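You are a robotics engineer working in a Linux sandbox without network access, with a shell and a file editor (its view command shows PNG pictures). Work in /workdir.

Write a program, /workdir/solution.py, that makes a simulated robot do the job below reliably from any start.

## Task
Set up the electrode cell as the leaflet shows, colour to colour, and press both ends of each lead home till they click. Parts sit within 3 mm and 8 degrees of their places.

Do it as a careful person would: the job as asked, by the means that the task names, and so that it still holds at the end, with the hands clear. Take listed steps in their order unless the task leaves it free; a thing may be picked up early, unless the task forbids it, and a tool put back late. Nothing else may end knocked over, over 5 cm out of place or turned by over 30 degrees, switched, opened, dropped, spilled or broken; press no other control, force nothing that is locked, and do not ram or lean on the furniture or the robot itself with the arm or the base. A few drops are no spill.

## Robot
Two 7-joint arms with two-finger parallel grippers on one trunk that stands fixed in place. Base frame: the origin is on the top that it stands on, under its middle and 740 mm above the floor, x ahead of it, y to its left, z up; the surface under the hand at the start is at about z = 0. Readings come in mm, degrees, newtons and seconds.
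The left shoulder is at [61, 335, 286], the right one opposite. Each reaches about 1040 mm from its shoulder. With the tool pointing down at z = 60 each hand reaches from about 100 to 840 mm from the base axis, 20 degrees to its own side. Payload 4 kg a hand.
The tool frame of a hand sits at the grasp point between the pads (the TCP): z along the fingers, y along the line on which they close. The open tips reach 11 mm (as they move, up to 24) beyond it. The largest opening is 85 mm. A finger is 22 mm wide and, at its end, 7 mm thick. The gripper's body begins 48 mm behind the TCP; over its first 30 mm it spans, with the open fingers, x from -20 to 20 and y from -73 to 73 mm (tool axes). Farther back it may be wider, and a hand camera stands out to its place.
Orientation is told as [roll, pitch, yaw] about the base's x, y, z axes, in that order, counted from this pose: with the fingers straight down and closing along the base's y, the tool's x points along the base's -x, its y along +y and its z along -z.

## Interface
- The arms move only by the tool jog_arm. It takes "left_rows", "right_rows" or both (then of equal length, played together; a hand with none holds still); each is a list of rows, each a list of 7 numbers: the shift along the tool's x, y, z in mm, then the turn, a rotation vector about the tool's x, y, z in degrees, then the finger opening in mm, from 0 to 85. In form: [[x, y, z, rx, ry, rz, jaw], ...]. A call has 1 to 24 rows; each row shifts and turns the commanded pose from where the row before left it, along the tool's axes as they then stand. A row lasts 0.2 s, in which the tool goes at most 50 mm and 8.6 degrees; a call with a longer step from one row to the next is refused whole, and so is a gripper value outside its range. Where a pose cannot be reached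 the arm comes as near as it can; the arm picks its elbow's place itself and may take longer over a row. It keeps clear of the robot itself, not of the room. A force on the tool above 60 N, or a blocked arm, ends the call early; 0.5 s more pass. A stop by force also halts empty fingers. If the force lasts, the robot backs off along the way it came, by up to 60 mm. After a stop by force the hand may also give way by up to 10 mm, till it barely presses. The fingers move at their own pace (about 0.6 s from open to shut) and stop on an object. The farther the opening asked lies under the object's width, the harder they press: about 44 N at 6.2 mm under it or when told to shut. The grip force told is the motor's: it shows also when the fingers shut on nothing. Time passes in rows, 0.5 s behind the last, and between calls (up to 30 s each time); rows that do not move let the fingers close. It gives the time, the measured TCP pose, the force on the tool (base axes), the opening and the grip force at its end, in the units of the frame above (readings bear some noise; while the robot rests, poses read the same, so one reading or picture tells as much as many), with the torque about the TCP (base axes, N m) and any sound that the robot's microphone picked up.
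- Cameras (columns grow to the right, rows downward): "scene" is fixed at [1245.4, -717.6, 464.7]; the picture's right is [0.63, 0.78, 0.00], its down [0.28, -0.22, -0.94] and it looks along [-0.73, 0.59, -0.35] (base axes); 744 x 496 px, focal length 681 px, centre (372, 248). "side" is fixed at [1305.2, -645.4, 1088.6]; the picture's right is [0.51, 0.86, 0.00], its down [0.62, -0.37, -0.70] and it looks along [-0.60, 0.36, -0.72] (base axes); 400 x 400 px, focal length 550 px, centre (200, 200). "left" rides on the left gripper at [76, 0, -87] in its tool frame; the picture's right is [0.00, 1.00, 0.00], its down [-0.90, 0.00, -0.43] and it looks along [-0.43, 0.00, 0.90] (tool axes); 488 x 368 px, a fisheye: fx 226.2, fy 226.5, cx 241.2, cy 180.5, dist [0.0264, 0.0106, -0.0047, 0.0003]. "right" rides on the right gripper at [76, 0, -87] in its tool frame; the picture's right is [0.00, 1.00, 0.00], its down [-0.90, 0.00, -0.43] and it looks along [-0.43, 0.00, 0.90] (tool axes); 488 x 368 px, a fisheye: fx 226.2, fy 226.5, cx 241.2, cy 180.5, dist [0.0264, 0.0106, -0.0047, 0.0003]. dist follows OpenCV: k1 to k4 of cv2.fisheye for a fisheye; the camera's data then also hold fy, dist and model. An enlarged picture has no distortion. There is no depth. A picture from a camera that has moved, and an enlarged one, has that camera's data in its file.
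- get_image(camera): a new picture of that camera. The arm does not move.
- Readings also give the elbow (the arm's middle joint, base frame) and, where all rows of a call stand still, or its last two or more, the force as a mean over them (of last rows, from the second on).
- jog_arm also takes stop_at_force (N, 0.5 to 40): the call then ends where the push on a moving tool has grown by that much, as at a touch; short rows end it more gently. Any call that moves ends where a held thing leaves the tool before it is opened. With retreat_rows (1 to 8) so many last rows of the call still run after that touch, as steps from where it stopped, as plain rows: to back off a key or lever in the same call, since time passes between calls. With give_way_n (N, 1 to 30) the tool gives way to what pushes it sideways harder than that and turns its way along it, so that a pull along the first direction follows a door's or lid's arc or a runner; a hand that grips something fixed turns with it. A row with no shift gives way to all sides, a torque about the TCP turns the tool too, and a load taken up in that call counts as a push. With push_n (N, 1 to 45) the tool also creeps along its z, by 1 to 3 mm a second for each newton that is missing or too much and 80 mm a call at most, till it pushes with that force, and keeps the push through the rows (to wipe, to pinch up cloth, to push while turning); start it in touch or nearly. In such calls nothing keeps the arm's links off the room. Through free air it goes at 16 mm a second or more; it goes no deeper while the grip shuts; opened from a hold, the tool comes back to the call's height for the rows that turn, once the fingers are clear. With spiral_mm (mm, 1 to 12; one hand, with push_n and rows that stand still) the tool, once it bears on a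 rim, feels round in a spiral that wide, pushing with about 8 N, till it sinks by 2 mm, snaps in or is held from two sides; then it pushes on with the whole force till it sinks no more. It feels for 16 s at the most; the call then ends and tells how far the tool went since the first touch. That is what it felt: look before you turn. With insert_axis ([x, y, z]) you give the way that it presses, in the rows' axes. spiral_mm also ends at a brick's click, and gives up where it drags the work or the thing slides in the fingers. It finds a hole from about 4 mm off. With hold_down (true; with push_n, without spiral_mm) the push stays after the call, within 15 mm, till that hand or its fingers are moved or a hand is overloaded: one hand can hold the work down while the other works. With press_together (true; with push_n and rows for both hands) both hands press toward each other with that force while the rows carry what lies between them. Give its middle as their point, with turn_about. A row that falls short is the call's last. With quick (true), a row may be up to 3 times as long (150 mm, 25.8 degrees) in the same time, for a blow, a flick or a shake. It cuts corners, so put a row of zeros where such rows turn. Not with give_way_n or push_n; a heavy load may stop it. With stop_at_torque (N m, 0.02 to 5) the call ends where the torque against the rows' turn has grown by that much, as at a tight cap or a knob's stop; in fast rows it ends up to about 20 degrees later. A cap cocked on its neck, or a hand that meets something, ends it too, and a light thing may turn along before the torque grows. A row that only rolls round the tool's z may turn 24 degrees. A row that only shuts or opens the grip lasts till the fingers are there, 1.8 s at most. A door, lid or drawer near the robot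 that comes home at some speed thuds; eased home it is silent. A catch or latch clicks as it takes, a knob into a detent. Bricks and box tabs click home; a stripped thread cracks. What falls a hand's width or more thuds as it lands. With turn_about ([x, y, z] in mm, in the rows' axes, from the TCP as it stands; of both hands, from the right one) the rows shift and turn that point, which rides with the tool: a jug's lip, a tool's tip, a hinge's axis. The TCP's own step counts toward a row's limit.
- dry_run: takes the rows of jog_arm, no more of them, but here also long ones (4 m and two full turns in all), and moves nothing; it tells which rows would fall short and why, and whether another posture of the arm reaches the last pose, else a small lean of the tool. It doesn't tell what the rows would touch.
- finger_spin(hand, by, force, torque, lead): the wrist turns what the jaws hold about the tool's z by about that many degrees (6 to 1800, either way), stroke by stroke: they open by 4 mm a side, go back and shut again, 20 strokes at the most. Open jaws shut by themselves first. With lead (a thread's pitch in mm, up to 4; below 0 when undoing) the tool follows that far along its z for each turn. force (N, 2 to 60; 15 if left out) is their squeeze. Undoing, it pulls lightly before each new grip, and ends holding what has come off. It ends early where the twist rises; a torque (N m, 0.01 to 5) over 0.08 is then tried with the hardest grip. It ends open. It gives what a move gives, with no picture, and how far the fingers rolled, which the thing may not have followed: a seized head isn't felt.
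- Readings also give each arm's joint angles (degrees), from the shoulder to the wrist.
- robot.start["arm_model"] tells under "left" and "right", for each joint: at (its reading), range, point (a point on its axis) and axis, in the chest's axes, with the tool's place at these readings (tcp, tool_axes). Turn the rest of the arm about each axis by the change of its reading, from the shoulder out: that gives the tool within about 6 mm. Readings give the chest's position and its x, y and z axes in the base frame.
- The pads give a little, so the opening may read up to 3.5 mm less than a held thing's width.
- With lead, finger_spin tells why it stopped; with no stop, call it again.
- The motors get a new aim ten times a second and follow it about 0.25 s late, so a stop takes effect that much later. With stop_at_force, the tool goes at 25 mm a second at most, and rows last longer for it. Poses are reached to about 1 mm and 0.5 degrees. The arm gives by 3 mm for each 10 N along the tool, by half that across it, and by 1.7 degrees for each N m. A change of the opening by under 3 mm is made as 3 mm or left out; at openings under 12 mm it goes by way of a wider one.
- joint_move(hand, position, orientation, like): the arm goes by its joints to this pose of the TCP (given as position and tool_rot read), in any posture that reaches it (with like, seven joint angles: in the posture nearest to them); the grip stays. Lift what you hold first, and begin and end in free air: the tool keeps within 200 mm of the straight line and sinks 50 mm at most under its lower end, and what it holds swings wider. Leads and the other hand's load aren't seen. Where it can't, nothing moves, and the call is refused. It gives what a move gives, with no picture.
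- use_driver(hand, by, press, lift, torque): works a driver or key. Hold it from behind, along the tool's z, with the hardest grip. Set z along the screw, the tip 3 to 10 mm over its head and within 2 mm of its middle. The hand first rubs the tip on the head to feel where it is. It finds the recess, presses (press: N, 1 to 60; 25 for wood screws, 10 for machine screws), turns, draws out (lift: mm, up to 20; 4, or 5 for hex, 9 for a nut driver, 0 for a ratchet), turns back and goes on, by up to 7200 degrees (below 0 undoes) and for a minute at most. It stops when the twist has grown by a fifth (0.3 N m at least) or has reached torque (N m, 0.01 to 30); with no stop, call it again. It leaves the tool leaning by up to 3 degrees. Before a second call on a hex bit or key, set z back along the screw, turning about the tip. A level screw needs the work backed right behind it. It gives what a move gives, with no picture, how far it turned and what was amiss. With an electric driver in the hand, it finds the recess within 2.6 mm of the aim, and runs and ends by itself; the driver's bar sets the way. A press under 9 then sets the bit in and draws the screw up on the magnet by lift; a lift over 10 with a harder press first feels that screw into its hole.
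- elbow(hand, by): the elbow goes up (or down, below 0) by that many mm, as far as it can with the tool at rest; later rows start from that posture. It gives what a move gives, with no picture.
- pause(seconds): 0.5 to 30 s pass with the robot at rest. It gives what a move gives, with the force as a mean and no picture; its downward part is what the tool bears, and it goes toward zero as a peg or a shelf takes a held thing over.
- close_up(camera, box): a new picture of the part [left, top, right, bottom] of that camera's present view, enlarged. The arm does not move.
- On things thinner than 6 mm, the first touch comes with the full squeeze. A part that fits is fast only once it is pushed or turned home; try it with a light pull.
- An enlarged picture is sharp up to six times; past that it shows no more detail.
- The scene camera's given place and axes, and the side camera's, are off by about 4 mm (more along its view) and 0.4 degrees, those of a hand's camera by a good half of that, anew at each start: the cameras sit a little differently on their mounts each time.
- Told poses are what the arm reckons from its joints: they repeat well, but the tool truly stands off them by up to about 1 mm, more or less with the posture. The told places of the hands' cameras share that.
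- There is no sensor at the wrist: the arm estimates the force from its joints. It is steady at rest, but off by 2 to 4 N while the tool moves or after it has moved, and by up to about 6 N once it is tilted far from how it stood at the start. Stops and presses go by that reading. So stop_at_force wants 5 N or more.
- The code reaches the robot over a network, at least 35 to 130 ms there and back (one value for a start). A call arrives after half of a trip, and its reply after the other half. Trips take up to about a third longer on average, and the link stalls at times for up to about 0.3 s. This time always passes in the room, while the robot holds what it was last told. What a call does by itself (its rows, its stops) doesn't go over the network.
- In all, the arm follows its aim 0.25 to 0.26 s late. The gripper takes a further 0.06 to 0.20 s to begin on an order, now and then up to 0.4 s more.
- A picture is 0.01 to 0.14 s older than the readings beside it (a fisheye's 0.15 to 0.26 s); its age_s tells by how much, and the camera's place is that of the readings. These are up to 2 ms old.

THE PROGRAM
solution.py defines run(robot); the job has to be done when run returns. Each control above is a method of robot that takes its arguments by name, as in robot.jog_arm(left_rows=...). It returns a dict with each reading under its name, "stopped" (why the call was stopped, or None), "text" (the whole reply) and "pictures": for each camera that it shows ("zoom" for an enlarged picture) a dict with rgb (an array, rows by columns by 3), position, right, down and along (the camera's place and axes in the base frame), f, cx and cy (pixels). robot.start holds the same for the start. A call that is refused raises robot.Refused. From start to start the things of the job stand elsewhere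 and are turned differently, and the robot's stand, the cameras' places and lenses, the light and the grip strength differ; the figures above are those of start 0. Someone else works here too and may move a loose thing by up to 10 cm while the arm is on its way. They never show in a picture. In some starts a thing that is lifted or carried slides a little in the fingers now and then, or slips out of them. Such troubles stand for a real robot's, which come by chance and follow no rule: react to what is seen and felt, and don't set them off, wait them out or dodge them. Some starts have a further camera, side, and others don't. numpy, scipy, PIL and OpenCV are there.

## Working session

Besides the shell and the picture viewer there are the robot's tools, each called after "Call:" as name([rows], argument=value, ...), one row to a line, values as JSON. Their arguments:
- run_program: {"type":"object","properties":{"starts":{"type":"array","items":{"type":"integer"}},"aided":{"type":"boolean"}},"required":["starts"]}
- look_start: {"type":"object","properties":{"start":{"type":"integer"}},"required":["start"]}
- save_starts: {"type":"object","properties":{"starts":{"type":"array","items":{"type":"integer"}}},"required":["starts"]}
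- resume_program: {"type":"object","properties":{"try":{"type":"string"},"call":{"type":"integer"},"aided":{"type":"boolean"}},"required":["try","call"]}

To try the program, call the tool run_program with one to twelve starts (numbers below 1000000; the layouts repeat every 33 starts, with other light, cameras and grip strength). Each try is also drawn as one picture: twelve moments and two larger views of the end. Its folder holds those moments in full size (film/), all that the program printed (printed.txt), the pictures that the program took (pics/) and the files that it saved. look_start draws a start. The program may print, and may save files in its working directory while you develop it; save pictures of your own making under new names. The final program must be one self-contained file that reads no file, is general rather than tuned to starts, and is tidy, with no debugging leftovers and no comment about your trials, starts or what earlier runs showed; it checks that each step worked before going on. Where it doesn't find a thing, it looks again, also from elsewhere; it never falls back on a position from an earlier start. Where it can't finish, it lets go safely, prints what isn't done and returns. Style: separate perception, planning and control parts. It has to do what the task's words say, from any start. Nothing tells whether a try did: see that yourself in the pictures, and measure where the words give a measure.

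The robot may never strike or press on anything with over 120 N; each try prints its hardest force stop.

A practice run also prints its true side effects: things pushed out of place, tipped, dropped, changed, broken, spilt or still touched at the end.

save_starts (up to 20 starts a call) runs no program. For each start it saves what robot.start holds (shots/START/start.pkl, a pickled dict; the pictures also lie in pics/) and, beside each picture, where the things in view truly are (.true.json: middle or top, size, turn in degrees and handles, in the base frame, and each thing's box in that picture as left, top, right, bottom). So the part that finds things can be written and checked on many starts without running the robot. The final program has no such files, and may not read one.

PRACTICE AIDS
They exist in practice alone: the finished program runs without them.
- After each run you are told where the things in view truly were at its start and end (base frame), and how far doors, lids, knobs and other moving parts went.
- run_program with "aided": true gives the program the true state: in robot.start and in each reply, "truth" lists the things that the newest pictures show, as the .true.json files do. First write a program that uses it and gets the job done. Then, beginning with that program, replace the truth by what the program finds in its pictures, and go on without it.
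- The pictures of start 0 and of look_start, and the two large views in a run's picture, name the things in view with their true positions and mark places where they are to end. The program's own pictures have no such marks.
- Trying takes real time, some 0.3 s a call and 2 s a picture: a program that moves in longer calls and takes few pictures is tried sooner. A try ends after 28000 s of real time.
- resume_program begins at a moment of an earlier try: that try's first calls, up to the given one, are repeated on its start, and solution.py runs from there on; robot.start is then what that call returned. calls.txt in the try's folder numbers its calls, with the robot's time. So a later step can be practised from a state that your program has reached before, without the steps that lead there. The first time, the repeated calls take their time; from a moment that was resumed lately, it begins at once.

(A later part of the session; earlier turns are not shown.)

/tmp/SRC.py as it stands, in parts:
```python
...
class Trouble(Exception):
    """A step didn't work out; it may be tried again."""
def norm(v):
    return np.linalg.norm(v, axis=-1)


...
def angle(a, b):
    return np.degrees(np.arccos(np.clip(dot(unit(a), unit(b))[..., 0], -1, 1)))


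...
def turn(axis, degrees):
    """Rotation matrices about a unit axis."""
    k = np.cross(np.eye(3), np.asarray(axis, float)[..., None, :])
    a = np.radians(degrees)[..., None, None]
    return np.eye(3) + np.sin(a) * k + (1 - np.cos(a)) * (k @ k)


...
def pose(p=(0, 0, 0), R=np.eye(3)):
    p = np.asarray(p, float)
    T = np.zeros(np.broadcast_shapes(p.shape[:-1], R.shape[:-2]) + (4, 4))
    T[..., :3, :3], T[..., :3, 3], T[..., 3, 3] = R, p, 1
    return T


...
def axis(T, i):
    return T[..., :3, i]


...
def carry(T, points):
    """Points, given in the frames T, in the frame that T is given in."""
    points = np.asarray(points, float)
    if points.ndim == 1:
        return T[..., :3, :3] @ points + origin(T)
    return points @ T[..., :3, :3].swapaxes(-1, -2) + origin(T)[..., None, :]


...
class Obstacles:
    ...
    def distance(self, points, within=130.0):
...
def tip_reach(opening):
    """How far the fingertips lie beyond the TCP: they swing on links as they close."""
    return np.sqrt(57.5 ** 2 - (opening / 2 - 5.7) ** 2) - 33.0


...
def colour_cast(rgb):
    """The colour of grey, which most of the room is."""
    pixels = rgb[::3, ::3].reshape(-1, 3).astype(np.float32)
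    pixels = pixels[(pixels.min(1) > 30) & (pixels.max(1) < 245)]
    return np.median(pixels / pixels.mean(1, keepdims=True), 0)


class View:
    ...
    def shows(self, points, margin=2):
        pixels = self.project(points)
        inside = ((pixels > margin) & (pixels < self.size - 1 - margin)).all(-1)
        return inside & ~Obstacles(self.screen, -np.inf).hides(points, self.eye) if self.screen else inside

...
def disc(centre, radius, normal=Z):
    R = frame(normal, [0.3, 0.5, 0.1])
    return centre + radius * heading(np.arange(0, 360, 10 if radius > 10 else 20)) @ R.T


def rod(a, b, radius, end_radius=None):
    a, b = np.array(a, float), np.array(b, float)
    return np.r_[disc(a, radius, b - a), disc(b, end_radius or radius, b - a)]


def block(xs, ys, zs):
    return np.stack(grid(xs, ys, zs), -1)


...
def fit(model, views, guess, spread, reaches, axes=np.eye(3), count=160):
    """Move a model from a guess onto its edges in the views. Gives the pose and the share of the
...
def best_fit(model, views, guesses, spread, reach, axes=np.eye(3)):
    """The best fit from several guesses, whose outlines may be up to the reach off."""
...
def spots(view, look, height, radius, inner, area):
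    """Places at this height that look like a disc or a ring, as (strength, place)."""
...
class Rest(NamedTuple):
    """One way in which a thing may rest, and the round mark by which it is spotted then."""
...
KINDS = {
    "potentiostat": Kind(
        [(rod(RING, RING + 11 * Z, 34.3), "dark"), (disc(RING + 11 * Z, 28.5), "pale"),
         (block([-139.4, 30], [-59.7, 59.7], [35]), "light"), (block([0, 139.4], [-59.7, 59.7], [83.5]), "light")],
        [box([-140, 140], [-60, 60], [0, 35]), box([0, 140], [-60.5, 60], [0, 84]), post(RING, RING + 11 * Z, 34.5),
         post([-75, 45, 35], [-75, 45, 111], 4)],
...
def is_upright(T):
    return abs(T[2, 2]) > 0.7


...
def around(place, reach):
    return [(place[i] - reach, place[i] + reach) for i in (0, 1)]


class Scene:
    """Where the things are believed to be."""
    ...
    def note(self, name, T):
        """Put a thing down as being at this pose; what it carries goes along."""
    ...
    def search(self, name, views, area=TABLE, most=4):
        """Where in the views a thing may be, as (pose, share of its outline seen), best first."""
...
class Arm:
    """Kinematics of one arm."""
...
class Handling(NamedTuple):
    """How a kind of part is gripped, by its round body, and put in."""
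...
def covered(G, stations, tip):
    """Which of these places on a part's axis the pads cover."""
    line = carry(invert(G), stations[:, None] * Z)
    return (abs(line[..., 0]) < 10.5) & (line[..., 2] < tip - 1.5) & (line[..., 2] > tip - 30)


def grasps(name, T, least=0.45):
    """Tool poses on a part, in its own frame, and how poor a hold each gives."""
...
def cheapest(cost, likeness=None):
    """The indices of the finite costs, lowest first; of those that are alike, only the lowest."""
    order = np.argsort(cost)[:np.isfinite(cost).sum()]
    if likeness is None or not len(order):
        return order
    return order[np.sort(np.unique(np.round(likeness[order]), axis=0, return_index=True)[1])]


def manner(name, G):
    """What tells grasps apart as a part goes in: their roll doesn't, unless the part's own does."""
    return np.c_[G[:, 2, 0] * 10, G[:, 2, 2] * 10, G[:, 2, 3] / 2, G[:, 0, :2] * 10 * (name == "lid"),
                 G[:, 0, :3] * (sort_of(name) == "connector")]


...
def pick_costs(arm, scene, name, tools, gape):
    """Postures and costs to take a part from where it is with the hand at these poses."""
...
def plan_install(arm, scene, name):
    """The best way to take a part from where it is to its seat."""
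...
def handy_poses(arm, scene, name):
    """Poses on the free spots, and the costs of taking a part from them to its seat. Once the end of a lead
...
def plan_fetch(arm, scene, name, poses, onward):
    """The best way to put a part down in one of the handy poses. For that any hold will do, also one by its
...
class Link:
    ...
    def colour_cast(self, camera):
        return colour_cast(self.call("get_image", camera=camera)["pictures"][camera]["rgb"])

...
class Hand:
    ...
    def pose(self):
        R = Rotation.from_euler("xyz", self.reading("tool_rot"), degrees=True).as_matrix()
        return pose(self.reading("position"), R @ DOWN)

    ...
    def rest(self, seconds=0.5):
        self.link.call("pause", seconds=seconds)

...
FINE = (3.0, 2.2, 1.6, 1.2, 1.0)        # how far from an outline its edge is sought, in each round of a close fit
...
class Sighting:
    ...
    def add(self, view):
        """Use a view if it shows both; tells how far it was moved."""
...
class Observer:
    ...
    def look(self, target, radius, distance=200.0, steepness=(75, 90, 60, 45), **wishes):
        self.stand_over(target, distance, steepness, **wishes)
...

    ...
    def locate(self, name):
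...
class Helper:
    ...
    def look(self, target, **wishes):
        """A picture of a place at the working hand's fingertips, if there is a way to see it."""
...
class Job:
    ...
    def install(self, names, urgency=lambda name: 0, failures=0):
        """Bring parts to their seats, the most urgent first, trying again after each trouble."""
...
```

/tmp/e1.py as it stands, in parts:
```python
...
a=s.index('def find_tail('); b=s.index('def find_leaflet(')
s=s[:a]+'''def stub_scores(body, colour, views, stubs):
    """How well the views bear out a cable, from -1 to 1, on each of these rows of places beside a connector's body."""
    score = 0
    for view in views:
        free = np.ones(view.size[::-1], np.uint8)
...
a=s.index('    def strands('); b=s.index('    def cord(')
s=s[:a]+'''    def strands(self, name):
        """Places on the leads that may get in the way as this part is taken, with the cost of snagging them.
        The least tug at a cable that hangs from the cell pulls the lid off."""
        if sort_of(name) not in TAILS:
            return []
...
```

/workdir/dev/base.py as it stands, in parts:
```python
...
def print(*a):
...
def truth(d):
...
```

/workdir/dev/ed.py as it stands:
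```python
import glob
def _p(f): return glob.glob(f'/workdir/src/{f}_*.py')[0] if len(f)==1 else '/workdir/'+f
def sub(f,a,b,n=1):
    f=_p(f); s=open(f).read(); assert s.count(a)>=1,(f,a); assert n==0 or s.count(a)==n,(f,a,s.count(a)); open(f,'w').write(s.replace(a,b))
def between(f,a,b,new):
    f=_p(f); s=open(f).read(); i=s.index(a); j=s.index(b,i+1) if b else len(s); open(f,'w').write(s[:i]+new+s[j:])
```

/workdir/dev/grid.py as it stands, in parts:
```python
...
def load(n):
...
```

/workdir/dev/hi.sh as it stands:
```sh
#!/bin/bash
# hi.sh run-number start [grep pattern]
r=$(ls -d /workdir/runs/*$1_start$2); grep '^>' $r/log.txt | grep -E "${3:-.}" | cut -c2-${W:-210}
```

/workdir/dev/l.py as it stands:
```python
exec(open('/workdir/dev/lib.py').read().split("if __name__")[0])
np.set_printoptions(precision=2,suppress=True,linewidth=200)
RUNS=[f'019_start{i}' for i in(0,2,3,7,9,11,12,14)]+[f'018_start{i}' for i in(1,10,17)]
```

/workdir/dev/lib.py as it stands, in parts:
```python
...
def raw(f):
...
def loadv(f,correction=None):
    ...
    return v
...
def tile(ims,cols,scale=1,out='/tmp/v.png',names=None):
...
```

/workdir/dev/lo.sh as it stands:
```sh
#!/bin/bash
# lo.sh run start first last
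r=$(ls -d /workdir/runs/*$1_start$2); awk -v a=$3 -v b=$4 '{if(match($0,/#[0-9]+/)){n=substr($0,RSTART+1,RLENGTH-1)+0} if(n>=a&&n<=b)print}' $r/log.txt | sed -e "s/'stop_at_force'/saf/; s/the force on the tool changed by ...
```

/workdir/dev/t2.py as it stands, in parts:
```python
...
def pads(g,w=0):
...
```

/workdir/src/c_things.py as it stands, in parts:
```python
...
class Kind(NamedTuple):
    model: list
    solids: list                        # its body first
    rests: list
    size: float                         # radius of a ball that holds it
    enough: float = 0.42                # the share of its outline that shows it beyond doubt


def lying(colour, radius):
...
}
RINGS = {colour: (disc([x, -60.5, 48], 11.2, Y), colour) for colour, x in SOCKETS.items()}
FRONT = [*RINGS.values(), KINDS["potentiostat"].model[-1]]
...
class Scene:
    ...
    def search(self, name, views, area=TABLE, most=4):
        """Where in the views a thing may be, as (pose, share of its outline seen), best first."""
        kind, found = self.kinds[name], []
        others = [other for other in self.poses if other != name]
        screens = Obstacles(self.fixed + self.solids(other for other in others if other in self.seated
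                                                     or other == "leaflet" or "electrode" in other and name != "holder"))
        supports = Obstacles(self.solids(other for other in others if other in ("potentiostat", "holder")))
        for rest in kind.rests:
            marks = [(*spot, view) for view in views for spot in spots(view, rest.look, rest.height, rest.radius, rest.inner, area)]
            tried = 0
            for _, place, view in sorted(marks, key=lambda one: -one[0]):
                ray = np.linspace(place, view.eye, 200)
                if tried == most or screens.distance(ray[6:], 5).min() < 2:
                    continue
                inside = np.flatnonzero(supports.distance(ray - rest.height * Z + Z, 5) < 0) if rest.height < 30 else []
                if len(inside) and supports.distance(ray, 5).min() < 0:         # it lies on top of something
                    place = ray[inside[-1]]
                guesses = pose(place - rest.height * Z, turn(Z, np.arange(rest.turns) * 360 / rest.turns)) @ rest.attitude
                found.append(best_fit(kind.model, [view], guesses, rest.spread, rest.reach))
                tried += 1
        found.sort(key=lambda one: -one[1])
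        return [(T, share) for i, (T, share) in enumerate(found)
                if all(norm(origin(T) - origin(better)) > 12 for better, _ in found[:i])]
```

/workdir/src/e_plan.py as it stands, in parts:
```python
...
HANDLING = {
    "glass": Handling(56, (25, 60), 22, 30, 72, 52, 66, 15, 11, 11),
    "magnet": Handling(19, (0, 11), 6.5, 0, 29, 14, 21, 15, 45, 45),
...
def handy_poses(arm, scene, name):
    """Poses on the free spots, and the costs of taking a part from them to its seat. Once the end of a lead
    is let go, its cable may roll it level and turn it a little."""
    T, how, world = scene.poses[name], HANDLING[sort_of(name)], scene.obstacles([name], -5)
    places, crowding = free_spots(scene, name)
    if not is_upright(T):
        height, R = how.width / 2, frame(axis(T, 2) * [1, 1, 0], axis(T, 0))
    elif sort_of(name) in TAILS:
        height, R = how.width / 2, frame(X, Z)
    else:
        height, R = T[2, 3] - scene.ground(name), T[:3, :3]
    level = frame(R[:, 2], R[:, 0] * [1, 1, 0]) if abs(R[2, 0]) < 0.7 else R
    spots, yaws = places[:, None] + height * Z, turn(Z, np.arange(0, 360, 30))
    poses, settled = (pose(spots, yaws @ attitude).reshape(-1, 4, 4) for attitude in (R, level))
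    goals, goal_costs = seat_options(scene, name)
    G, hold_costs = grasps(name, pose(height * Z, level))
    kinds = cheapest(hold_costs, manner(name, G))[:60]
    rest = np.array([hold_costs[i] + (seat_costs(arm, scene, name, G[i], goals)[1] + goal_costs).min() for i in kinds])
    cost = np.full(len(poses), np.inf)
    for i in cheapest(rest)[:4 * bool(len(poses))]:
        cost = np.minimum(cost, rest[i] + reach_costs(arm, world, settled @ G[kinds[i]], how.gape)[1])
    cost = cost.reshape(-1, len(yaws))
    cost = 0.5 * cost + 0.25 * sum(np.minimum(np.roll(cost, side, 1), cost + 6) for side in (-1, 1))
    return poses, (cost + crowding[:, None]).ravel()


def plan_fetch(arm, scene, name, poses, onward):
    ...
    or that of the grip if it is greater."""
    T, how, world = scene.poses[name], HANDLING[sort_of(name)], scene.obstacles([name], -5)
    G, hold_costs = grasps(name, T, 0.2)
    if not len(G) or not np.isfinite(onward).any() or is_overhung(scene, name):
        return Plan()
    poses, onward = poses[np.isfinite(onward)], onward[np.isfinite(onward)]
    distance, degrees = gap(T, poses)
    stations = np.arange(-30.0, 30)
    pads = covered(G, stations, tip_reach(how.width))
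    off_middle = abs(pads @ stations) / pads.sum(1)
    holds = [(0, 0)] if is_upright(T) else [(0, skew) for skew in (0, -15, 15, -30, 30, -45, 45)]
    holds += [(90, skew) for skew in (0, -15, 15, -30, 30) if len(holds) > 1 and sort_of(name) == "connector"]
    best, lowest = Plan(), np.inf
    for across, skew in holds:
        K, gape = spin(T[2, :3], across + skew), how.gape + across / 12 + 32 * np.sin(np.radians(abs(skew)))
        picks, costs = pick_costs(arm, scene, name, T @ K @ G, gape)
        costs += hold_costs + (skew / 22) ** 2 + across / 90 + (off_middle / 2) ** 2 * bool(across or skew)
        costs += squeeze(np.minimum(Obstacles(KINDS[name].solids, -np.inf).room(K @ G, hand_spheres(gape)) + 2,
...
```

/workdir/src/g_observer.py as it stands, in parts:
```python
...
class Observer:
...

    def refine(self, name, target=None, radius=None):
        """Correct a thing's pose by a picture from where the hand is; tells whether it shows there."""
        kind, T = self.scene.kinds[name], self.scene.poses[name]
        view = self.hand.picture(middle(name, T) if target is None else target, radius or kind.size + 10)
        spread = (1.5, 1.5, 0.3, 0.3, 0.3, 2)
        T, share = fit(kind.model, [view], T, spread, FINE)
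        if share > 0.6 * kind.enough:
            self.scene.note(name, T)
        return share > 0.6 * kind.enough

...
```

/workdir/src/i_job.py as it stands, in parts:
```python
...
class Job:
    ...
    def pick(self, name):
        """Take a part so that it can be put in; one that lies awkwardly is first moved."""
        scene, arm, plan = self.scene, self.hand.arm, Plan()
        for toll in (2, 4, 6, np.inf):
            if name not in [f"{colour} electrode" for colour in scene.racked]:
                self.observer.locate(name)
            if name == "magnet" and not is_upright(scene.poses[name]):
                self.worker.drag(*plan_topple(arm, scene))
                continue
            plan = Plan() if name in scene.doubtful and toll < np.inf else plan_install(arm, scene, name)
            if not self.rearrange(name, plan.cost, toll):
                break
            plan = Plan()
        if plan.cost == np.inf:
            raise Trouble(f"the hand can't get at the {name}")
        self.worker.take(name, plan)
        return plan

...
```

View /tmp/v.png

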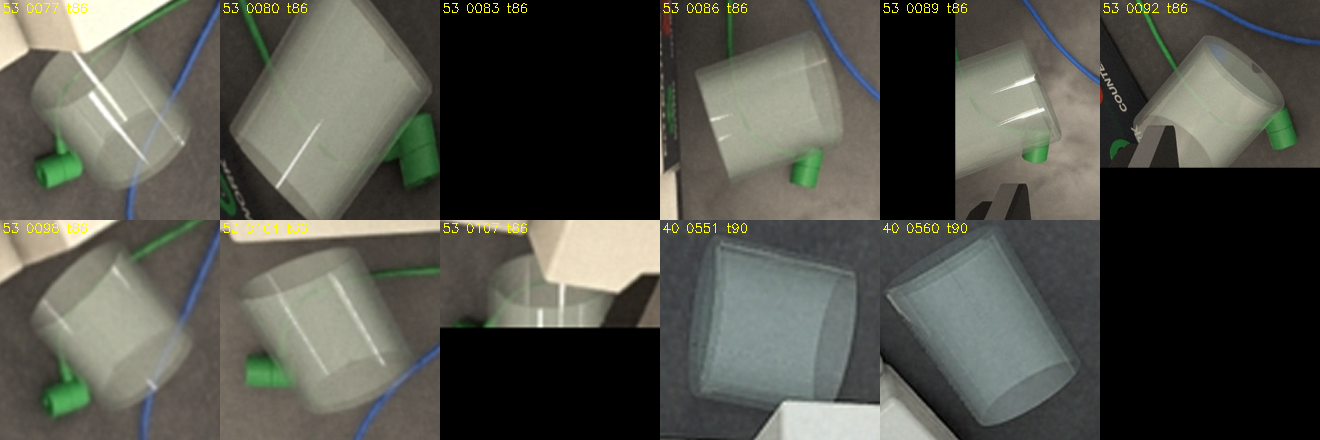

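```bash
cd /workdir; cat > dev/t39.py <<'E'
exec(open('/workdir/dev/l.py').read())
M=[(rod(0*Z,60*Z,28),"pale"),(disc(4*Z,25),"dim"),(disc(60*Z,25),"dim")]
ims=[];names=[]
for run in('048_start53','042_start40'):
  k=0
  for f in sorted(glob.glob(f'/workdir/runs/{run}/v/v0*.pkl')):
    n=int(os.path.basename(f)[1:5])
    if n<77: continue
    v=loadv(f); c=np.array(v.truth['glass cell']['centre'],float)
    if not v.shows(c+block([-35,35],[-35,35],[0])).all(): continue
    G=pose(c*[1,1,0]+28*Z,turn(Z,np.arange(0,360,30)))@pose([-30,0,0],turn(Y,90))
    T,s=best_fit(M,[v],G,(4,4,1,2,2,15),8)
    R=[fit(M,[v],g,(3,3,1,2,2,4),(5.,4.,*FINE)) for g in(T,T@pose(60*Z,turn(X,180)))]
    R.sort(key=lambda r:np.arctan2(r[0][1,2],r[0][0,2]))
    print(run,n,round(norm(v.eye-c)),[(round(np.degrees(np.arctan2(T[1,2],T[0,2]))),round(s,2),round(norm(carry(T,30*Z)-c),1)) for T,s in R])
    k+=1
    if k==14: break
E
python3 dev/t39.py; python3 -c "
import pickle,glob
print(pickle.load(open(glob.glob('/workdir/runs/042_start40/v/v0551*')[0],'rb'))['truth']['glass cell'])"
```

```text
048_start53 77 488 [(-89, np.float64(0.29), np.float64(2.2)), (92, np.float64(0.28), np.float64(2.2))]
048_start53 86 355 [(-72, np.float64(0.33), np.float64(4.0)), (108, np.float64(0.49), np.float64(3.9))]
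048_start53 98 533 [(-67, np.float64(0.36), np.float64(3.2)), (113, np.float64(0.36), np.float64(3.5))]
048_start53 104 435 [(-67, np.float64(0.35), np.float64(3.2)), (113, np.float64(0.36), np.float64(3.4))]
048_start53 122 252 [(-64, np.float64(0.2), np.float64(2.5)), (116, np.float64(0.19), np.float64(2.9))]
048_start53 125 255 [(0, np.float64(0.18), np.float64(2.6)), (180, np.float64(0.17), np.float64(2.5))]
048_start53 131 498 [(-70, np.float64(0.43), np.float64(5.0)), (110, np.float64(0.41), np.float64(5.2))]
048_start53 137 430 [(-71, np.float64(0.42), np.float64(6.8)), (109, np.float64(0.41), np.float64(6.3))]
048_start53 164 430 [(-72, np.float64(0.42), np.float64(2.6)), (110, np.float64(0.46), np.float64(2.5))]
048_start53 167 494 [(-66, np.float64(0.31), np.float64(3.1)), (114, np.float64(0.32), np.float64(3.4))]
048_start53 173 520 [(-68, np.float64(0.39), np.float64(4.4)), (112, np.float64(0.42), np.float64(4.8))]
048_start53 206 559 [(-67, np.float64(0.36), np.float64(3.9)), (113, np.float64(0.37), np.float64(4.0))]
048_start53 212 430 [(-71, np.float64(0.42), np.float64(6.8)), (109, np.float64(0.39), np.float64(6.4))]
048_start53 239 481 [(-67, np.float64(0.31), np.float64(3.6)), (113, np.float64(0.33), np.float64(4.0))]
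042_start40 77 439 [(-7, np.float64(0.61), np.float64(1.3)), (173, np.float64(0.61), np.float64(0.8))]
042_start40 80 488 [(-7, np.float64(0.48), np.float64(1.4)), (174, np.float64(0.49), np.float64(1.3))]
042_start40 86 369 [(-7, np.float64(0.65), np.float64(1.0)), (173, np.float64(0.63), np.float64(0.9))]
042_start40 101 531 [(-7, np.float64(0.53), np.float64(1.7)), (174, np.float64(0.55), np.float64(1.0))]
042_start40 110 480 [(-7, np.float64(0.61), np.float64(2.0)), (173, np.float64(0.46), np.float64(1.7))]
042_start40 134 489 [(-6, np.float64(0.52), np.float64(1.1)), (174, np.float64(0.55), np.float64(0.5))]
042_start40 137 763 [(-4, np.float64(0.43), np.float64(1.6)), (176, np.float64(0.43), np.float64(1.6))]
042_start40 143 452 [(-6, np.float64(0.56), np.float64(2.2)), (174, np.float64(0.6), np.float64(1.7))]
042_start40 173 438 [(-7, np.float64(0.62), np.float64(0.9)), (173, np.float64(0.61), np.float64(0.6))]
042_start40 176 488 [(-7, np.float64(0.47), np.float64(1.3)), (174, np.float64(0.49), np.float64(1.2))]
042_start40 182 531 [(-7, np.float64(0.49), np.float64(1.9)), (172, np.float64(0.53), np.float64(1.6))]
042_start40 191 428 [(-6, np.float64(0.6), np.float64(1.7)), (174, np.float64(0.58), np.float64(1.5))]
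042_start40 215 525 [(-6, np.float64(0.49), np.float64(0.7)), (175, np.float64(0.5), np.float64(0.8))]
042_start40 218 703 [(-6, np.float64(0.42), np.float64(0.8)), (175, np.float64(0.4), np.float64(1.9))]
{'name': 'glass cell', 'centre': [542.0, -13.0, 28.0], 'size': [56.0, 56.0, 60.0], 'yaw': 84.0, 'tilt': 90, 'foot_top_z': [-9.0, 65.0], 'n': 551}
```

```bash
cd /workdir; cat > /tmp/e7.py <<'E'
exec(open('/workdir/dev/ed.py').read())
sub('c','''RINGS = {''','''FALLEN_GLASS = KINDS["glass"]._replace(
    model=[(rod(0 * Z, 60 * Z, 28), "pale"), (disc(4 * Z, 25), "dim"), (disc(60 * Z, 25), "dim")], enough=0.33,
    rests=[Rest(pose([-30, 0, 28], turn(Y, 90)), 28, "pale", 30, turns=12, reach=8, spread=(4, 4, 1, 2, 2, 15))])
RINGS = {''')
sub('g','''    def refine(self''','''    def locate_glass(self):
        """The glass looks quite different if it has fallen over; its ends then differ only by the thickness of its floor."""
        scene, kinds = self.scene, [KINDS["glass"], FALLEN_GLASS]
        for kind in kinds if is_upright(scene.poses.get("glass", pose())) else kinds[::-1]:
            scene.kinds["glass"] = kind
            with suppress(Trouble):
                self.locate("glass")
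                break
        else:
            raise Trouble("the glass isn't found")
        T = scene.poses["glass"]
        if kind is FALLEN_GLASS:
            views = [self.look(carry(T, end * Z), 45, 200, (90, 75, 60), dislike=lambda ways: 30 * abs(ways @ axis(T, 2)))
                     for end in (0, 60)]
            fits = [fit(kind.model, views, guess, (3, 3, 1, 2, 2, 2), (4.0, *FINE)) for guess in (T, T @ pose(60 * Z, turn(X, 180)))]
            scene.note("glass", max(fits, key=lambda found: found[1])[0])

    def refine(self''')
sub('i','''            if name not in [f"{colour} electrode" for colour in scene.racked]:
''','''            if name == "glass":
                self.observer.locate_glass()
            elif name not in [f"{colour} electrode" for colour in scene.racked]:
''')
sub('e','Handling(56, (25, 60), 22, 30,','Handling(56, (25, 60), 22, 45,')
E
python3 /tmp/e7.py; cat > dev/x17.py <<'E'
def go(job):
    job.install(['glass'],failures=5)
E
W=170 dev/hi.sh 048 53 | head -40 | tail -22; python3 dev/res.py 048_53 83 dev/x17.py; python3 -c "import solution"
```

```text
#24 inspect potentiostat = True [ 578.8 -118.4    0.3]z[0.0, -0.0, 1.0]y-0.3 d[ 0.4 -3.6  0.3] true#24 [580, -118, 56] y0 t0 
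      share 0.85
      share 0.76
      share 0.82
      share 0.75
      share 0.68
      share 0.73
 calib [ 2.7  1.8 -5.3] [0.14, 0.13, -0.03] [[505.9, -117.5, 45.3], [505.8, -117.5, 45.9], [505.8, -117.5, 46.4]] [[505.8, -117.5, 45.9], [505.8, -117.6, 46.2], [505.9, 
#45 calibrate   
      share 0.83
      share 0.70
      share 0.83
      share 0.63
#51 inspect potentiostat = True [ 580.6 -117.7   -0.2]z[-0.0, -0.0, 1.0]y0.0 d[ 1.8  0.7 -0.4] true#51 [580, -118, 56] y0 t0 
#52 align_scene_camera   
      share 0.48
      share 0.43
      share 0.45
      share 0.44
#58 inspect holder = True [ 397.1 -249.8    0.2]z[0.0, -0.0, 1.0]y3.4 d[ 5.2 -1.5  0.1] true#58 [396, -250, 27] y3 t0 
      share 0.10
      share 0.75
```

Call:
resume_program(try="048_start53", call=83, aided=true)

```text
start 53: the program ran to its end; ended at 466 s after 257 calls; force stops 0; side effects: none; picture: runs/052_start53/film.png
truly, at the start (base frame, mm): glass cell middle [704.0, -305.0, 30.0], turned 83.0 degrees; stirring magnet middle [331.0, 61.0, 6.0], turned 32.0 degrees; cell lid middle [161.0, -298.0, 11.0], turned 169.0 degrees; green electrode middle [416.0, -249.0, 51.0], turned 3.0 degrees; red electrode middle [336.0, -254.0, 51.0], turned 3.0 degrees; blue electrode middle [456.0, -247.0, 51.0], turned 3.0 degrees; yellow gas tube middle [376.0, -251.0, 52.0], turned 3.0 degrees; green connector middle [580.0, -245.0, 8.0], turned 75.0 degrees; green plug middle [881.0, -250.0, 6.0], turned -81.0 degrees; red connector middle [790.0, -140.0, 8.0], turned 132.0 degrees; red plug middle [894.0, -98.0, 6.0], turned -90.0 degrees; blue connector middle [620.0, -333.0, 8.0], turned 138.0 degrees; blue plug middle [801.0, -66.0, 6.0], turned 74.0 degrees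; electrode holder middle [396.0, -250.0, 27.0], turned 3.0 degrees; leaflet middle [647.0, 207.0, 133.0], turned -6.0 degrees; potentiostat middle [580.0, -118.0, 56.0], turned 0.0 degrees
truly, at the end (base frame, mm): glass cell middle [608.0, -226.0, 30.0], turned 21.0 degrees; stirring magnet middle [331.0, 61.0, 6.0], turned 32.0 degrees; cell lid middle [161.0, -298.0, 11.0], turned 169.0 degrees; green electrode middle [416.0, -249.0, 51.0], turned 3.0 degrees; red electrode middle [336.0, -254.0, 51.0], turned 3.0 degrees; blue electrode middle [456.0, -247.0, 51.0], turned 3.0 degrees; yellow gas tube middle [376.0, -251.0, 52.0], turned 3.0 degrees; green connector middle [580.0, -244.0, 7.0], turned 78.0 degrees; green plug middle [881.0, -250.0, 6.0], turned -82.0 degrees; red connector middle [790.0, -140.0, 8.0], turned 132.0 degrees; red plug middle [894.0, -98.0, 6.0], turned -90.0 degrees; blue connector middle [620.0, -333.0, 8.0], turned 139.0 degrees; blue plug middle [801.0, -65.0, 6.0], turned 74.0 degrees; potentiostat middle [580.0, -118.0, 56.0], turned 0.0 degrees; blue lead middle [727.0, -199.0, 5.0]; electrode holder middle [396.0, -250.0, 27.0], turned 3.0 degrees
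EXC Trouble("the hand can't get at the glass")
```

```bash
cd /workdir; grep '^>' runs/052_start53/log.txt | cut -c1-170 | head -34; W=170 dev/hi.sh 048 53 | grep -n "glass" | head -8;  dev/lo.sh 048 53 68 76 | cut -c1-200
```

```text
>      share 0.77
>      share 0.72
>      share 0.77
>      share 0.72
> #91 inspect potentiostat = True [ 581.  -117.6   -0.2]z[-0.0, 0.0, 1.0]y0.1 d[ 0.2 -0.3 -0.2] true#91 [580, -118, 56] y0 t0 
>      share 0.01
> #94 check glass = False 
> #106 survey  = [4] 
>      share 0.17
>      share 0.11
>      share 0.12
> #115 inspect glass = False 
>      share 0.12
>      share 0.13
> #121 inspect glass = False 
>      share 0.10
> #124 inspect glass = False 
>      share 0.08
> #127 inspect glass = False 
> #139 survey  = [4] 
>      share 0.14
>      share 0.11
>      share 0.12
> #148 inspect glass = False 
>      share 0.08
>      share 0.09
> #154 inspect glass = False 
>      share 0.10
> #157 inspect glass = False 
> #169 survey  = [4] 
>      share 0.09
>      share 0.11
>      share 0.16
>      share 0.12
7: sketch glass [ 701.  -299.8   -0. ]z[0.0, -0.0, 1.0]y0.0 true#18 [704, -305, 30] y83 t0
43: #64 inspect glass = True [ 704.4 -304.7   -1. ]z[-0.0, -0.0, 1.0]y0.4 d[ 3.4 -4.9 -1. ] true#64 [704, -305, 30] y83 t0 
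44: #64 plan_install glass = Plan(0.6 tilt 15 G[-2.4 -0.6 58.3] to [ 505.6 -117.8   34.8]z[-0.0, -0.0, 1.0]y40.0) 
46:  #68 refine glass = True [ 704.2 -304.8   -0.9]z[0.0, -0.0, 1.0]y0.4 d[-0.1 -0.1  0.1] true#68 [704, -305, 30] y83 t0 
47: #73 take glass  
48: #74 insert glass TROUBLE the arm was stopped on its way true#74 [608, -226, 30] y21 t86
49:#74 attempt glass TROUBLE the glass has slipped out true#74 [608, -226, 30] y21 t86
56: #83 check glass = False 
>  #68 refine glass = True [ 704.2 -304.8   -0.9]z[0.0, -0.0, 1.0]y0.4 d[-0.1 -0.1  0.1] true#68 [704, -305, 30] y83 t0 
  #69 t109.3 r5 [692.4, -308.0, 91.0] [0, 15, -165] F [0.9, -1.0, 0.1] o 72.4 {saf: 6.0} 
  #70 t110.7 r4 [697.5, -306.9, 77.1] [0, 15, -165] F [0.1, -1.2, 0.5] o 72.4 {saf: 6.0} 
  #71 t113.0 r9 [701.6, -305.9, 56.4] [0, 15, -165] F [0.9, -0.2, -1.3] o 72.4 {saf: 6.0} 
  #72 t114.4 r1 [701.5, -305.9, 57.5] [0, 15, -165] F [-0.5, -0.9, 2.0] o 56.0  
  #73 t115.9 r5 [701.8, -305.5, 81.9] [0, 15, -164] F [-0.5, -2.5, -1.1] o 56.0 {saf: 12} 
> #73 take glass  
  #74 t117.8 r10 [603.1, -213.1, 158.9] [0, 14, -144] F [-0.3, 0.1, -0.6] o 52.0  ['STOP 6 (right hand): the held thing left the tool; the commanded pose is now the measured one']
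> #74 insert glass TROUBLE the arm was stopped on its way true#74 [608, -226, 30] y21 t86
>#74 attempt glass TROUBLE the glass has slipped out true#74 [608, -226, 30] y21 t86
  #75 t119.8 r7 [397.5, -137.9, 354.7] [15, 3, -118] F [-0.1, -1.7, 0.0] o 52.0  
>      share 0.77
```

```bash
cd /workdir; grep '^>' runs/052_start53/log.txt | cut -c1-170 | tail -n +35 | grep -v "share 0.[01]" | head -40
```

```text
> #181 inspect glass = False 
> #187 inspect glass = False 
> #190 inspect glass = False 
> #202 survey  = [4] 
> #211 inspect glass = False 
>      share 0.20
> #217 inspect glass = False 
> #220 inspect glass = False 
>#220 attempt glass TROUBLE the glass isn't found true#220 [608, -226, 30] y21 t86
>      share 0.80
>      share 0.68
>      share 0.81
>      share 0.62
> #226 inspect potentiostat = True [ 580.9 -117.6   -0.1]z[-0.0, -0.0, 1.0]y0.0 d[-0.1 -0.   0.2] true#226 [580, -118, 56] y0 t0 
> #229 check glass = False 
> #241 survey  = [4] 
> #250 inspect glass = False 
> #256 inspect glass = False 
> #259 inspect glass = False 
> #262 inspect glass = False 
> #274 survey  = [4] 
> #283 inspect glass = False 
> #289 inspect glass = False 
> #292 inspect glass = False 
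> #295 inspect glass = False 
> #307 survey  = [4] 
>      share 0.44
>      share 0.41
>      share 0.43
>      share 0.39
> #313 inspect glass = True [ 599.5 -196.9   31.3]z[0.3, -0.95, -0.06]y120.5  true#313 [608, -226, 30] y21 t86 
>      share 0.39
>      share 0.45
> #319 plan_install glass = Plan(inf) 
> #319 plan_fetch glass = Plan(inf) 
>#319 attempt glass TROUBLE the hand can't get at the glass true#319 [608, -226, 30] y21 t86
>      share 0.80
>      share 0.68
>      share 0.80
>      share 0.62
```

```bash
cd /workdir; cat > dev/t40.py <<'E'
exec(open('/workdir/dev/l.py').read())
D='/workdir/runs/052_start53/v/'
st=pickle.load(open(D+'start.pk','rb')); arm=Arm(st['arm_model']['right'],pose(st['chest position'],np.array(st['chest axes']).T))
F=sorted(glob.glob(D+'v03[12]*')); print([os.path.basename(f)[:10] for f in F])
sc=Scene(-1); sc.poses=raw([f for f in F if int(os.path.basename(f)[1:5])>319][0])['poses']
for T in (sc.poses['glass'],sc.poses['glass']@pose(60*Z,turn(X,180))):
    sc.poses['glass']=T
    G,h=grasps('glass',T); a=angle(axis(G,2),-Z); print(len(G),np.unique(a.round()))
    p,c=pick_costs(arm,sc,'glass',T@G,72); print(np.unique(a[np.isfinite(c)].round()),c.min())
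    t=time.time();hp=handy_poses(arm,sc,'glass'); print(plan_install(arm,sc,'glass').cost,hp[1].min(),plan_fetch(arm,sc,'glass',*hp).cost,time.time()-t)
V=[loadv(f) for f in F if os.path.basename(f)[1:5] in('0310','0313','0316','0319')]
tile([v.rgb for v in V],4,0.68,names=[v.name for v in V])
E
python3 dev/t40.py
```

```text
['v0310_insp', 'v0313_insp', 'v0316_atte', 'v0319_atte', 'v0322_insp', 'v0325_insp', 'v0328_chec']
936 [ 30.  45.  60.  75.  90. 105. 120. 135.]
[ 75.  90. 105. 120. 135.] 0.1869029892532314
inf inf inf 1.0336039066314697
924 [ 45.  60.  75.  90. 105. 120. 135. 150.]
[ 45.  60.  75.  90. 105. 120.] 0.1850913235444809
2.685959275381336 inf inf 1.908916711807251
```

View /tmp/v.png

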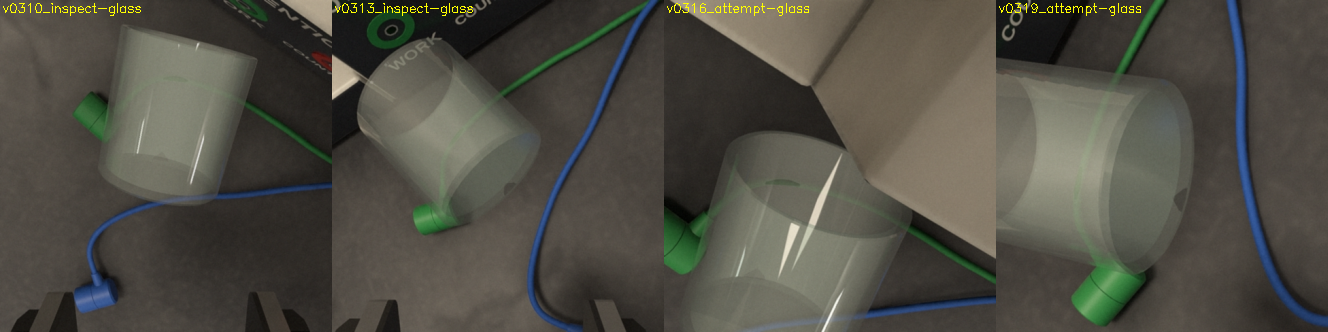

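```bash
cd /workdir; cat > /tmp/e8.py <<'E'
exec(open('/workdir/dev/ed.py').read())
between('g','    def locate_glass(','    def refine(self','''    def locate_glass(self):
        """The glass looks quite different if it has fallen over; its ends then differ only by the thickness of its floor."""
        scene, kinds, hints = self.scene, [KINDS["glass"], FALLEN_GLASS], dict(self.scene.hints)
        for kind in kinds if is_upright(scene.poses.get("glass", pose())) else kinds[::-1]:
            scene.kinds["glass"], scene.hints = kind, dict(hints)
            with suppress(Trouble):
                self.locate("glass")
                break
        else:
            raise Trouble("the glass isn't found")
        T = scene.poses["glass"]
        if kind is FALLEN_GLASS:
            views = [self.look(carry(T, end * Z) + 30 * Z, 40, 170, (90, 75, 60), dislike=lambda ways: 30 * abs(ways @ axis(T, 2)))
                     for end in (0, 60)]
            fits = [fit(kind.model, views, guess, (3, 3, 1, 2, 2, 2), (4.0, *FINE)) for guess in (T, T @ pose(60 * Z, turn(X, 180)))]
            scene.note("glass", max(fits, key=lambda found: found[1])[0])

''')
sub('c','if tried == most or','if tried == most * kind.patience or')
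sub('c','''shows it beyond doubt
''','''shows it beyond doubt
    patience: int = 1                   # how many times more marks to try for a faint thing
''')
sub('c','enough=0.33,','enough=0.33, patience=4,')
sub('e','''    kinds = cheapest(hold_costs, manner(name, G))[:60]''','''    kinds = cheapest(np.where(angle(axis(G, 2), -Z) > how.steepest + 1, np.inf, hold_costs), manner(name, G))[:60]''')
E
python3 /tmp/e8.py; python3 dev/t40.py;  cat > dev/x17.py <<'E'
def go(job):
    job.scene.hints['glass']=np.array([603.,-213,0])
    job.install(['glass'],failures=6)
E
python3 dev/res.py 048_53 83 dev/x17.py; python3 -c "import solution"
```

```text
['v0310_insp', 'v0313_insp', 'v0316_atte', 'v0319_atte', 'v0322_insp', 'v0325_insp', 'v0328_chec']
936 [ 30.  45.  60.  75.  90. 105. 120. 135.]
[ 75.  90. 105. 120. 135.] 0.1869029892532314
inf 2.5923584196962226 2.6308032225010898 4.270212173461914
924 [ 45.  60.  75.  90. 105. 120. 135. 150.]
[ 45.  60.  75.  90. 105. 120.] 0.1850913235444809
2.685959275381336 2.5936451756314143 3.621901408712175 3.6664445400238037/tmp/SRC.py:1353: RuntimeWarning: invalid value encountered in divide
  off_middle = abs(pads @ stations) / pads.sum(1)
```

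Call:
resume_program(try="048_start53", call=83, aided=true)

```text
start 53: the program ran to its end; ended at 556 s after 313 calls; force stops 0; side effects: none; picture: runs/053_start53/film.png
truly, at the start (base frame, mm): glass cell middle [704.0, -305.0, 30.0], turned 83.0 degrees; stirring magnet middle [331.0, 61.0, 6.0], turned 32.0 degrees; cell lid middle [161.0, -298.0, 11.0], turned 169.0 degrees; green electrode middle [416.0, -249.0, 51.0], turned 3.0 degrees; red electrode middle [336.0, -254.0, 51.0], turned 3.0 degrees; blue electrode middle [456.0, -247.0, 51.0], turned 3.0 degrees; yellow gas tube middle [376.0, -251.0, 52.0], turned 3.0 degrees; green connector middle [580.0, -245.0, 8.0], turned 75.0 degrees; green plug middle [881.0, -250.0, 6.0], turned -81.0 degrees; red connector middle [790.0, -140.0, 8.0], turned 132.0 degrees; red plug middle [894.0, -98.0, 6.0], turned -90.0 degrees; blue connector middle [620.0, -333.0, 8.0], turned 138.0 degrees; blue plug middle [801.0, -66.0, 6.0], turned 74.0 degrees; electrode holder middle [396.0, -250.0, 27.0], turned 3.0 degrees; leaflet middle [647.0, 207.0, 133.0], turned -6.0 degrees; potentiostat middle [580.0, -118.0, 56.0], turned 0.0 degrees
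truly, at the end (base frame, mm): glass cell middle [506.0, -118.0, 65.0], turned 31.0 degrees; stirring magnet middle [331.0, 61.0, 6.0], turned 32.0 degrees; cell lid middle [161.0, -298.0, 11.0], turned 169.0 degrees; green electrode middle [416.0, -249.0, 51.0], turned 3.0 degrees; red electrode middle [336.0, -254.0, 51.0], turned 3.0 degrees; blue electrode middle [456.0, -247.0, 51.0], turned 3.0 degrees; yellow gas tube middle [376.0, -251.0, 52.0], turned 3.0 degrees; green connector middle [580.0, -245.0, 7.0], turned 77.0 degrees; green plug middle [881.0, -250.0, 6.0], turned -82.0 degrees; red connector middle [790.0, -140.0, 8.0], turned 132.0 degrees; red plug middle [894.0, -98.0, 6.0], turned -90.0 degrees; blue connector middle [620.0, -333.0, 8.0], turned 139.0 degrees; blue plug middle [801.0, -65.0, 6.0], turned 74.0 degrees; electrode holder middle [396.0, -250.0, 27.0], turned 3.0 degrees; potentiostat middle [580.0, -118.0, 56.0], turned 0.0 degrees; blue lead middle [727.0, -199.0, 5.0]
solution.py:1353: RuntimeWarning: invalid value encountered in divide
  off_middle = abs(pads @ stations) / pads.sum(1)
```

```bash
cd /workdir; grep '^>' runs/053_start53/log.txt | cut -c1-170 | grep -v "share 0.[01]\|= False\|survey" | tail -n +6 | head -70 | grep -v "share 0.[678]"; ls runs/053_start53/v | grep attempt
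```

```text
>      share 0.20
>      share 0.29
>      share 0.31
>      share 0.26
>      share 0.37
>      share 0.23
>      share 0.23
>#245 attempt glass TROUBLE the glass isn't found true#245 [608, -226, 30] y21 t86
> #251 inspect potentiostat = True [ 580.9 -117.3    0.1]z[-0.0, -0.0, 1.0]y0.1 d[0.1 0.3 0.4] true#251 [580, -118, 56] y0 t0 
>      share 0.44
>      share 0.46
>      share 0.45
>      share 0.48
> #338 inspect glass = True [ 599.4 -197.    31.2]z[0.3, -0.95, -0.07]y118.7  true#338 [608, -226, 30] y21 t86 
>      share 0.49
> #344 plan_install glass = Plan(inf) 
> #344 plan_fetch glass = Plan(2.6 tilt -90 G[-13.    0.2  35. ] to [ 751.2 -332.1   28. ]z[-0.98, 0.21, 0.0]y-102.4) 
>      share 0.55
>   #348 refine glass = True [ 617.8 -254.2   27.3]z[-0.3, 0.95, 0.07]y117.5 d[0.3 0.4 0. ] true#348 [608, -226, 30] y21 t86 
>  #353 take glass  
>   #361 let_go glass  [ 750.7 -331.7   27.7]z[-0.98, 0.21, -0.0]y-91.5  true#361 [721, -329, 28] y77 t90 
>  #361 put_down glass  
> #361 fetch glass  
>      share 0.37
>      share 0.52
>      share 0.59
>      share 0.47
> #367 inspect glass = True [ 750.6 -335.4   27.4]z[-0.98, 0.22, 0.0]y-108.2 d[-0.1 -3.6 -0.3] true#367 [721, -329, 28] y77 t90 
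>      share 0.58
>      share 0.49
> #373 plan_install glass = Plan(1.8 tilt -45 G[-7.8  0.1 46.8] to [ 505.9 -117.4   35. ]z[-0.0, -0.0, 1.0]y90.1) 
>      share 0.50
>  #377 refine glass = True [ 750.2 -335.1   27.7]z[-0.98, 0.22, -0.0]y-99.2 d[-0.1  0.  -0. ] true#377 [721, -329, 28] y77 t90 
> #382 take glass  
>      share 0.37
>  #386 in_hand glass = [27.  -0.  37.5]z[-0.71, -0.0, -0.71]y179.0 
>  #393 let_go glass  [ 505.7 -117.7   35.2]z[-0.0, -0.0, 1.0]y90.1  true#393 [506, -118, 65] y31 t0 
>      share 0.99
> #396 check glass = True [ 506.  -117.8   35. ]z[-0.0, -0.0, 1.0]y0.1 d[ 0.4 -0.1 -0.1] true#396 [506, -118, 65] y31 t0 
>#396 attempt glass  cpu14
> end cpu 33 clock 555.5
v0097_attempt-glass.pkl
v0173_attempt-glass.pkl
v0341_attempt-glass.pkl
v0344_attempt-glass.pkl
v0370_attempt-glass.pkl
v0373_attempt-glass.pkl
```

```bash
cd /workdir; python3 - <<'E'
exec(open('/workdir/dev/ed.py').read())
sub('e','''    pads = covered(G, stations, tip_reach(how.width))
    off_middle = abs(pads @ stations) / pads.sum(1)''','''    pads = covered(G, stations + np.mean(how.body) * (name == "glass"), tip_reach(how.width))
    off_middle = abs(pads @ stations) / np.maximum(pads.sum(1), 1)''')
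E
grep '^>' runs/053_start53/log.txt | cut -c1-120 | awk '/#170 /,/#215/' | head -24; cat > dev/t41.py <<'E'
exec(open('/workdir/dev/l.py').read())
D='/workdir/runs/053_start53/v/'
for f in sorted(glob.glob(D+'v01[789]*'))[1:9]:
    v=loadv(f); sc=Scene(-1); sc.poses=raw(f)['poses']; sc.poses.pop('glass',None); sc.kinds['glass']=FALLEN_GLASS
    t=time.time(); R=sc.search('glass',[v],around([603,-213],220)); print(v.name,v.shows(np.array([608.,-226,30])),[(carry(T,30*Z).round().tolist(),round(np.degrees(np.arctan2(T[1,2],T[0,2]))),round(float(s),2)) for T,s in R[:3]],round(time.time()-t,1))
    print('   ',[(round(float(s),2),p.round().tolist()) for s,p in spots(v,'pale',28,30,0,around([603,-213],220)) if norm(p-[608,-226,28])<50])
E
python3 dev/t41.py
```

```text
> #170 inspect glass = False 
>      share 0.29
>      share 0.31
>      share 0.26
>      share 0.37
> #179 inspect glass = False 
> #191 survey  = [4] 
>      share 0.09
>      share 0.11
>      share 0.19
> #200 inspect glass = False 
>      share 0.17
>      share 0.13
> #206 inspect glass = False 
>      share 0.17
> #209 inspect glass = False 
>      share 0.17
> #212 inspect glass = False 
> #224 survey  = [4] 
>      share 0.23
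>      share 0.23
>      share 0.14
> #233 inspect glass = False 
>      share 0.11
v0173_attempt-glass True [([612.0, -224.0, 29.0], 109, 0.44), ([468.0, -152.0, 60.0], 1, 0.25), ([562.0, -156.0, 61.0], 90, 0.25)] 0.5
    [(0.41, [608.0, -223.0, 28.0])]
v0176_inspect-glass True [([656.0, -171.0, 110.0], -91, 0.3), ([604.0, -211.0, 28.0], 88, 0.21), ([590.0, -168.0, 110.0], -153, 0.18)] 0.2
    [(0.36, [603.0, -213.0, 28.0])]
v0179_inspect-glass True [([558.0, -173.0, 61.0], -3, 0.28), ([635.0, -178.0, 104.0], 59, 0.24), ([608.0, -207.0, 28.0], 60, 0.23)] 0.3
    [(0.63, [608.0, -208.0, 28.0])]
v0182_survey- True [([611.0, -224.0, 28.0], 115, 0.41), ([461.0, -95.0, 59.0], -2, 0.28), ([461.0, -152.0, 59.0], 3, 0.26)] 0.6
    [(0.47, [608.0, -223.0, 28.0])]
v0185_survey- False [([450.0, -158.0, 59.0], 90, 0.43), ([443.0, -98.0, 59.0], -174, 0.29)] 0.1
    []
v0188_survey- True [([606.0, -224.0, 28.0], -64, 0.33), ([602.0, -164.0, 110.0], 92, 0.22), ([693.0, -167.0, 109.0], -176, 0.18)] 0.3
    [(0.4, [608.0, -223.0, 28.0])]
v0191_survey- False [([547.0, -91.0, 60.0], 0, 0.51), ([603.0, -91.0, 109.0], -1, 0.33), ([690.0, -91.0, 109.0], -5, 0.2)] 0.3
    []
v0194_inspect-glass False [([509.0, -119.0, 72.0], 111, 0.23), ([476.0, -89.0, 60.0], 90, 0.23), ([463.0, -159.0, 62.0], 32, 0.19)] 0.3
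    []
```

```bash
cd /workdir; python3 - <<'E'
exec(open('/workdir/dev/ed.py').read())
sub('c','''if rest.height < 30 else []
                if len(inside) and supports.distance(ray, 5).min() < 0:         # it lies on top of something
''','''if rest.height < 30 else []
                if len(inside) and supports.distance(ray, 5).min() < 0:         # it lies on top of something
                    if name == "glass":                                         # but that would roll off
                        continue
''')
sub('c','enough=0.33,','enough=0.28,')
E
python3 dev/t41.py | head -8; cat > dev/x18.py <<'E'
def go(job):
    job.helper.hand.cast=job.hand.link.colour_cast(job.helper.hand.name); job.scene.lifted.add('blue')
    job.install(['blue connector'])
E
python3 dev/res.py 048_59 389 dev/x18.py; python3 -c "import solution"
```

```text
v0173_attempt-glass True [([612.0, -224.0, 29.0], 109, 0.44), ([531.0, -241.0, 28.0], 178, 0.16)] 0.3
    [(0.41, [608.0, -223.0, 28.0])]
v0176_inspect-glass True [([604.0, -211.0, 28.0], 88, 0.21)] 0.1
    [(0.36, [603.0, -213.0, 28.0])]
v0179_inspect-glass True [([608.0, -207.0, 28.0], 60, 0.23), ([540.0, -218.0, 28.0], 89, 0.2)] 0.1
    [(0.63, [608.0, -208.0, 28.0])]
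v0182_survey- True [([611.0, -224.0, 28.0], 115, 0.41)] 0.1
    [(0.47, [608.0, -223.0, 28.0])]
```

Call:
resume_program(try="048_start59", call=389, aided=true)

```text
start 59: the program ran to its end; ended at 721 s after 84 calls; force stops 0; side effects: none; picture: runs/054_start59/film.png
truly, at the start (base frame, mm): glass cell middle [616.0, -272.0, 30.0], turned 6.0 degrees; stirring magnet middle [264.0, -309.0, 6.0], turned 48.0 degrees; cell lid middle [311.0, -221.0, 11.0], turned 173.0 degrees; green electrode middle [228.0, -55.0, 51.0], turned 34.0 degrees; red electrode middle [161.0, -100.0, 51.0], turned 34.0 degrees; blue electrode middle [261.0, -33.0, 51.0], turned 34.0 degrees; yellow gas tube middle [195.0, -78.0, 52.0], turned 34.0 degrees; green connector middle [687.0, -295.0, 8.0], turned -34.0 degrees; green plug middle [844.0, -205.0, 6.0], turned -101.0 degrees; red connector middle [439.0, -368.0, 7.0], turned -40.0 degrees; red plug middle [713.0, -269.0, 6.0], turned 85.0 degrees; blue connector middle [487.0, -266.0, 6.0], turned -121.0 degrees; blue plug middle [786.0, -110.0, 6.0], turned 72.0 degrees; leaflet middle [555.0, 194.0, 133.0], turned -17.0 degrees; red lead middle [613.0, -322.0, 2.0]; potentiostat middle [530.0, -118.0, 56.0], turned 0.0 degrees
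truly, at the end (base frame, mm): glass cell middle [456.0, -118.0, 65.0], turned 16.0 degrees; stirring magnet middle [456.0, -118.0, 45.0], turned 29.0 degrees; cell lid middle [456.0, -106.0, 98.0], turned 2.0 degrees; green electrode middle [443.0, -132.0, 106.0], turned 39.0 degrees; red electrode middle [470.0, -132.0, 106.0], turned 49.0 degrees; blue electrode middle [469.0, -105.0, 106.0], turned 0.0 degrees; yellow gas tube middle [442.0, -105.0, 107.0], turned -59.0 degrees; green connector middle [686.0, -296.0, 8.0], turned -31.0 degrees; green plug middle [844.0, -206.0, 6.0], turned -101.0 degrees; red connector middle [439.0, -369.0, 7.0], turned -40.0 degrees; red plug middle [713.0, -269.0, 6.0], turned 85.0 degrees; blue connector middle [467.0, -103.0, 148.0], turned 146.0 degrees; blue plug middle [345.0, -351.0, 6.0], turned 57.0 degrees; blue lead middle [384.0, -194.0, 46.0]; potentiostat middle [530.0, -118.0, 56.0], turned 0.0 degrees; red lead middle [613.0, -323.0, 2.0]
```

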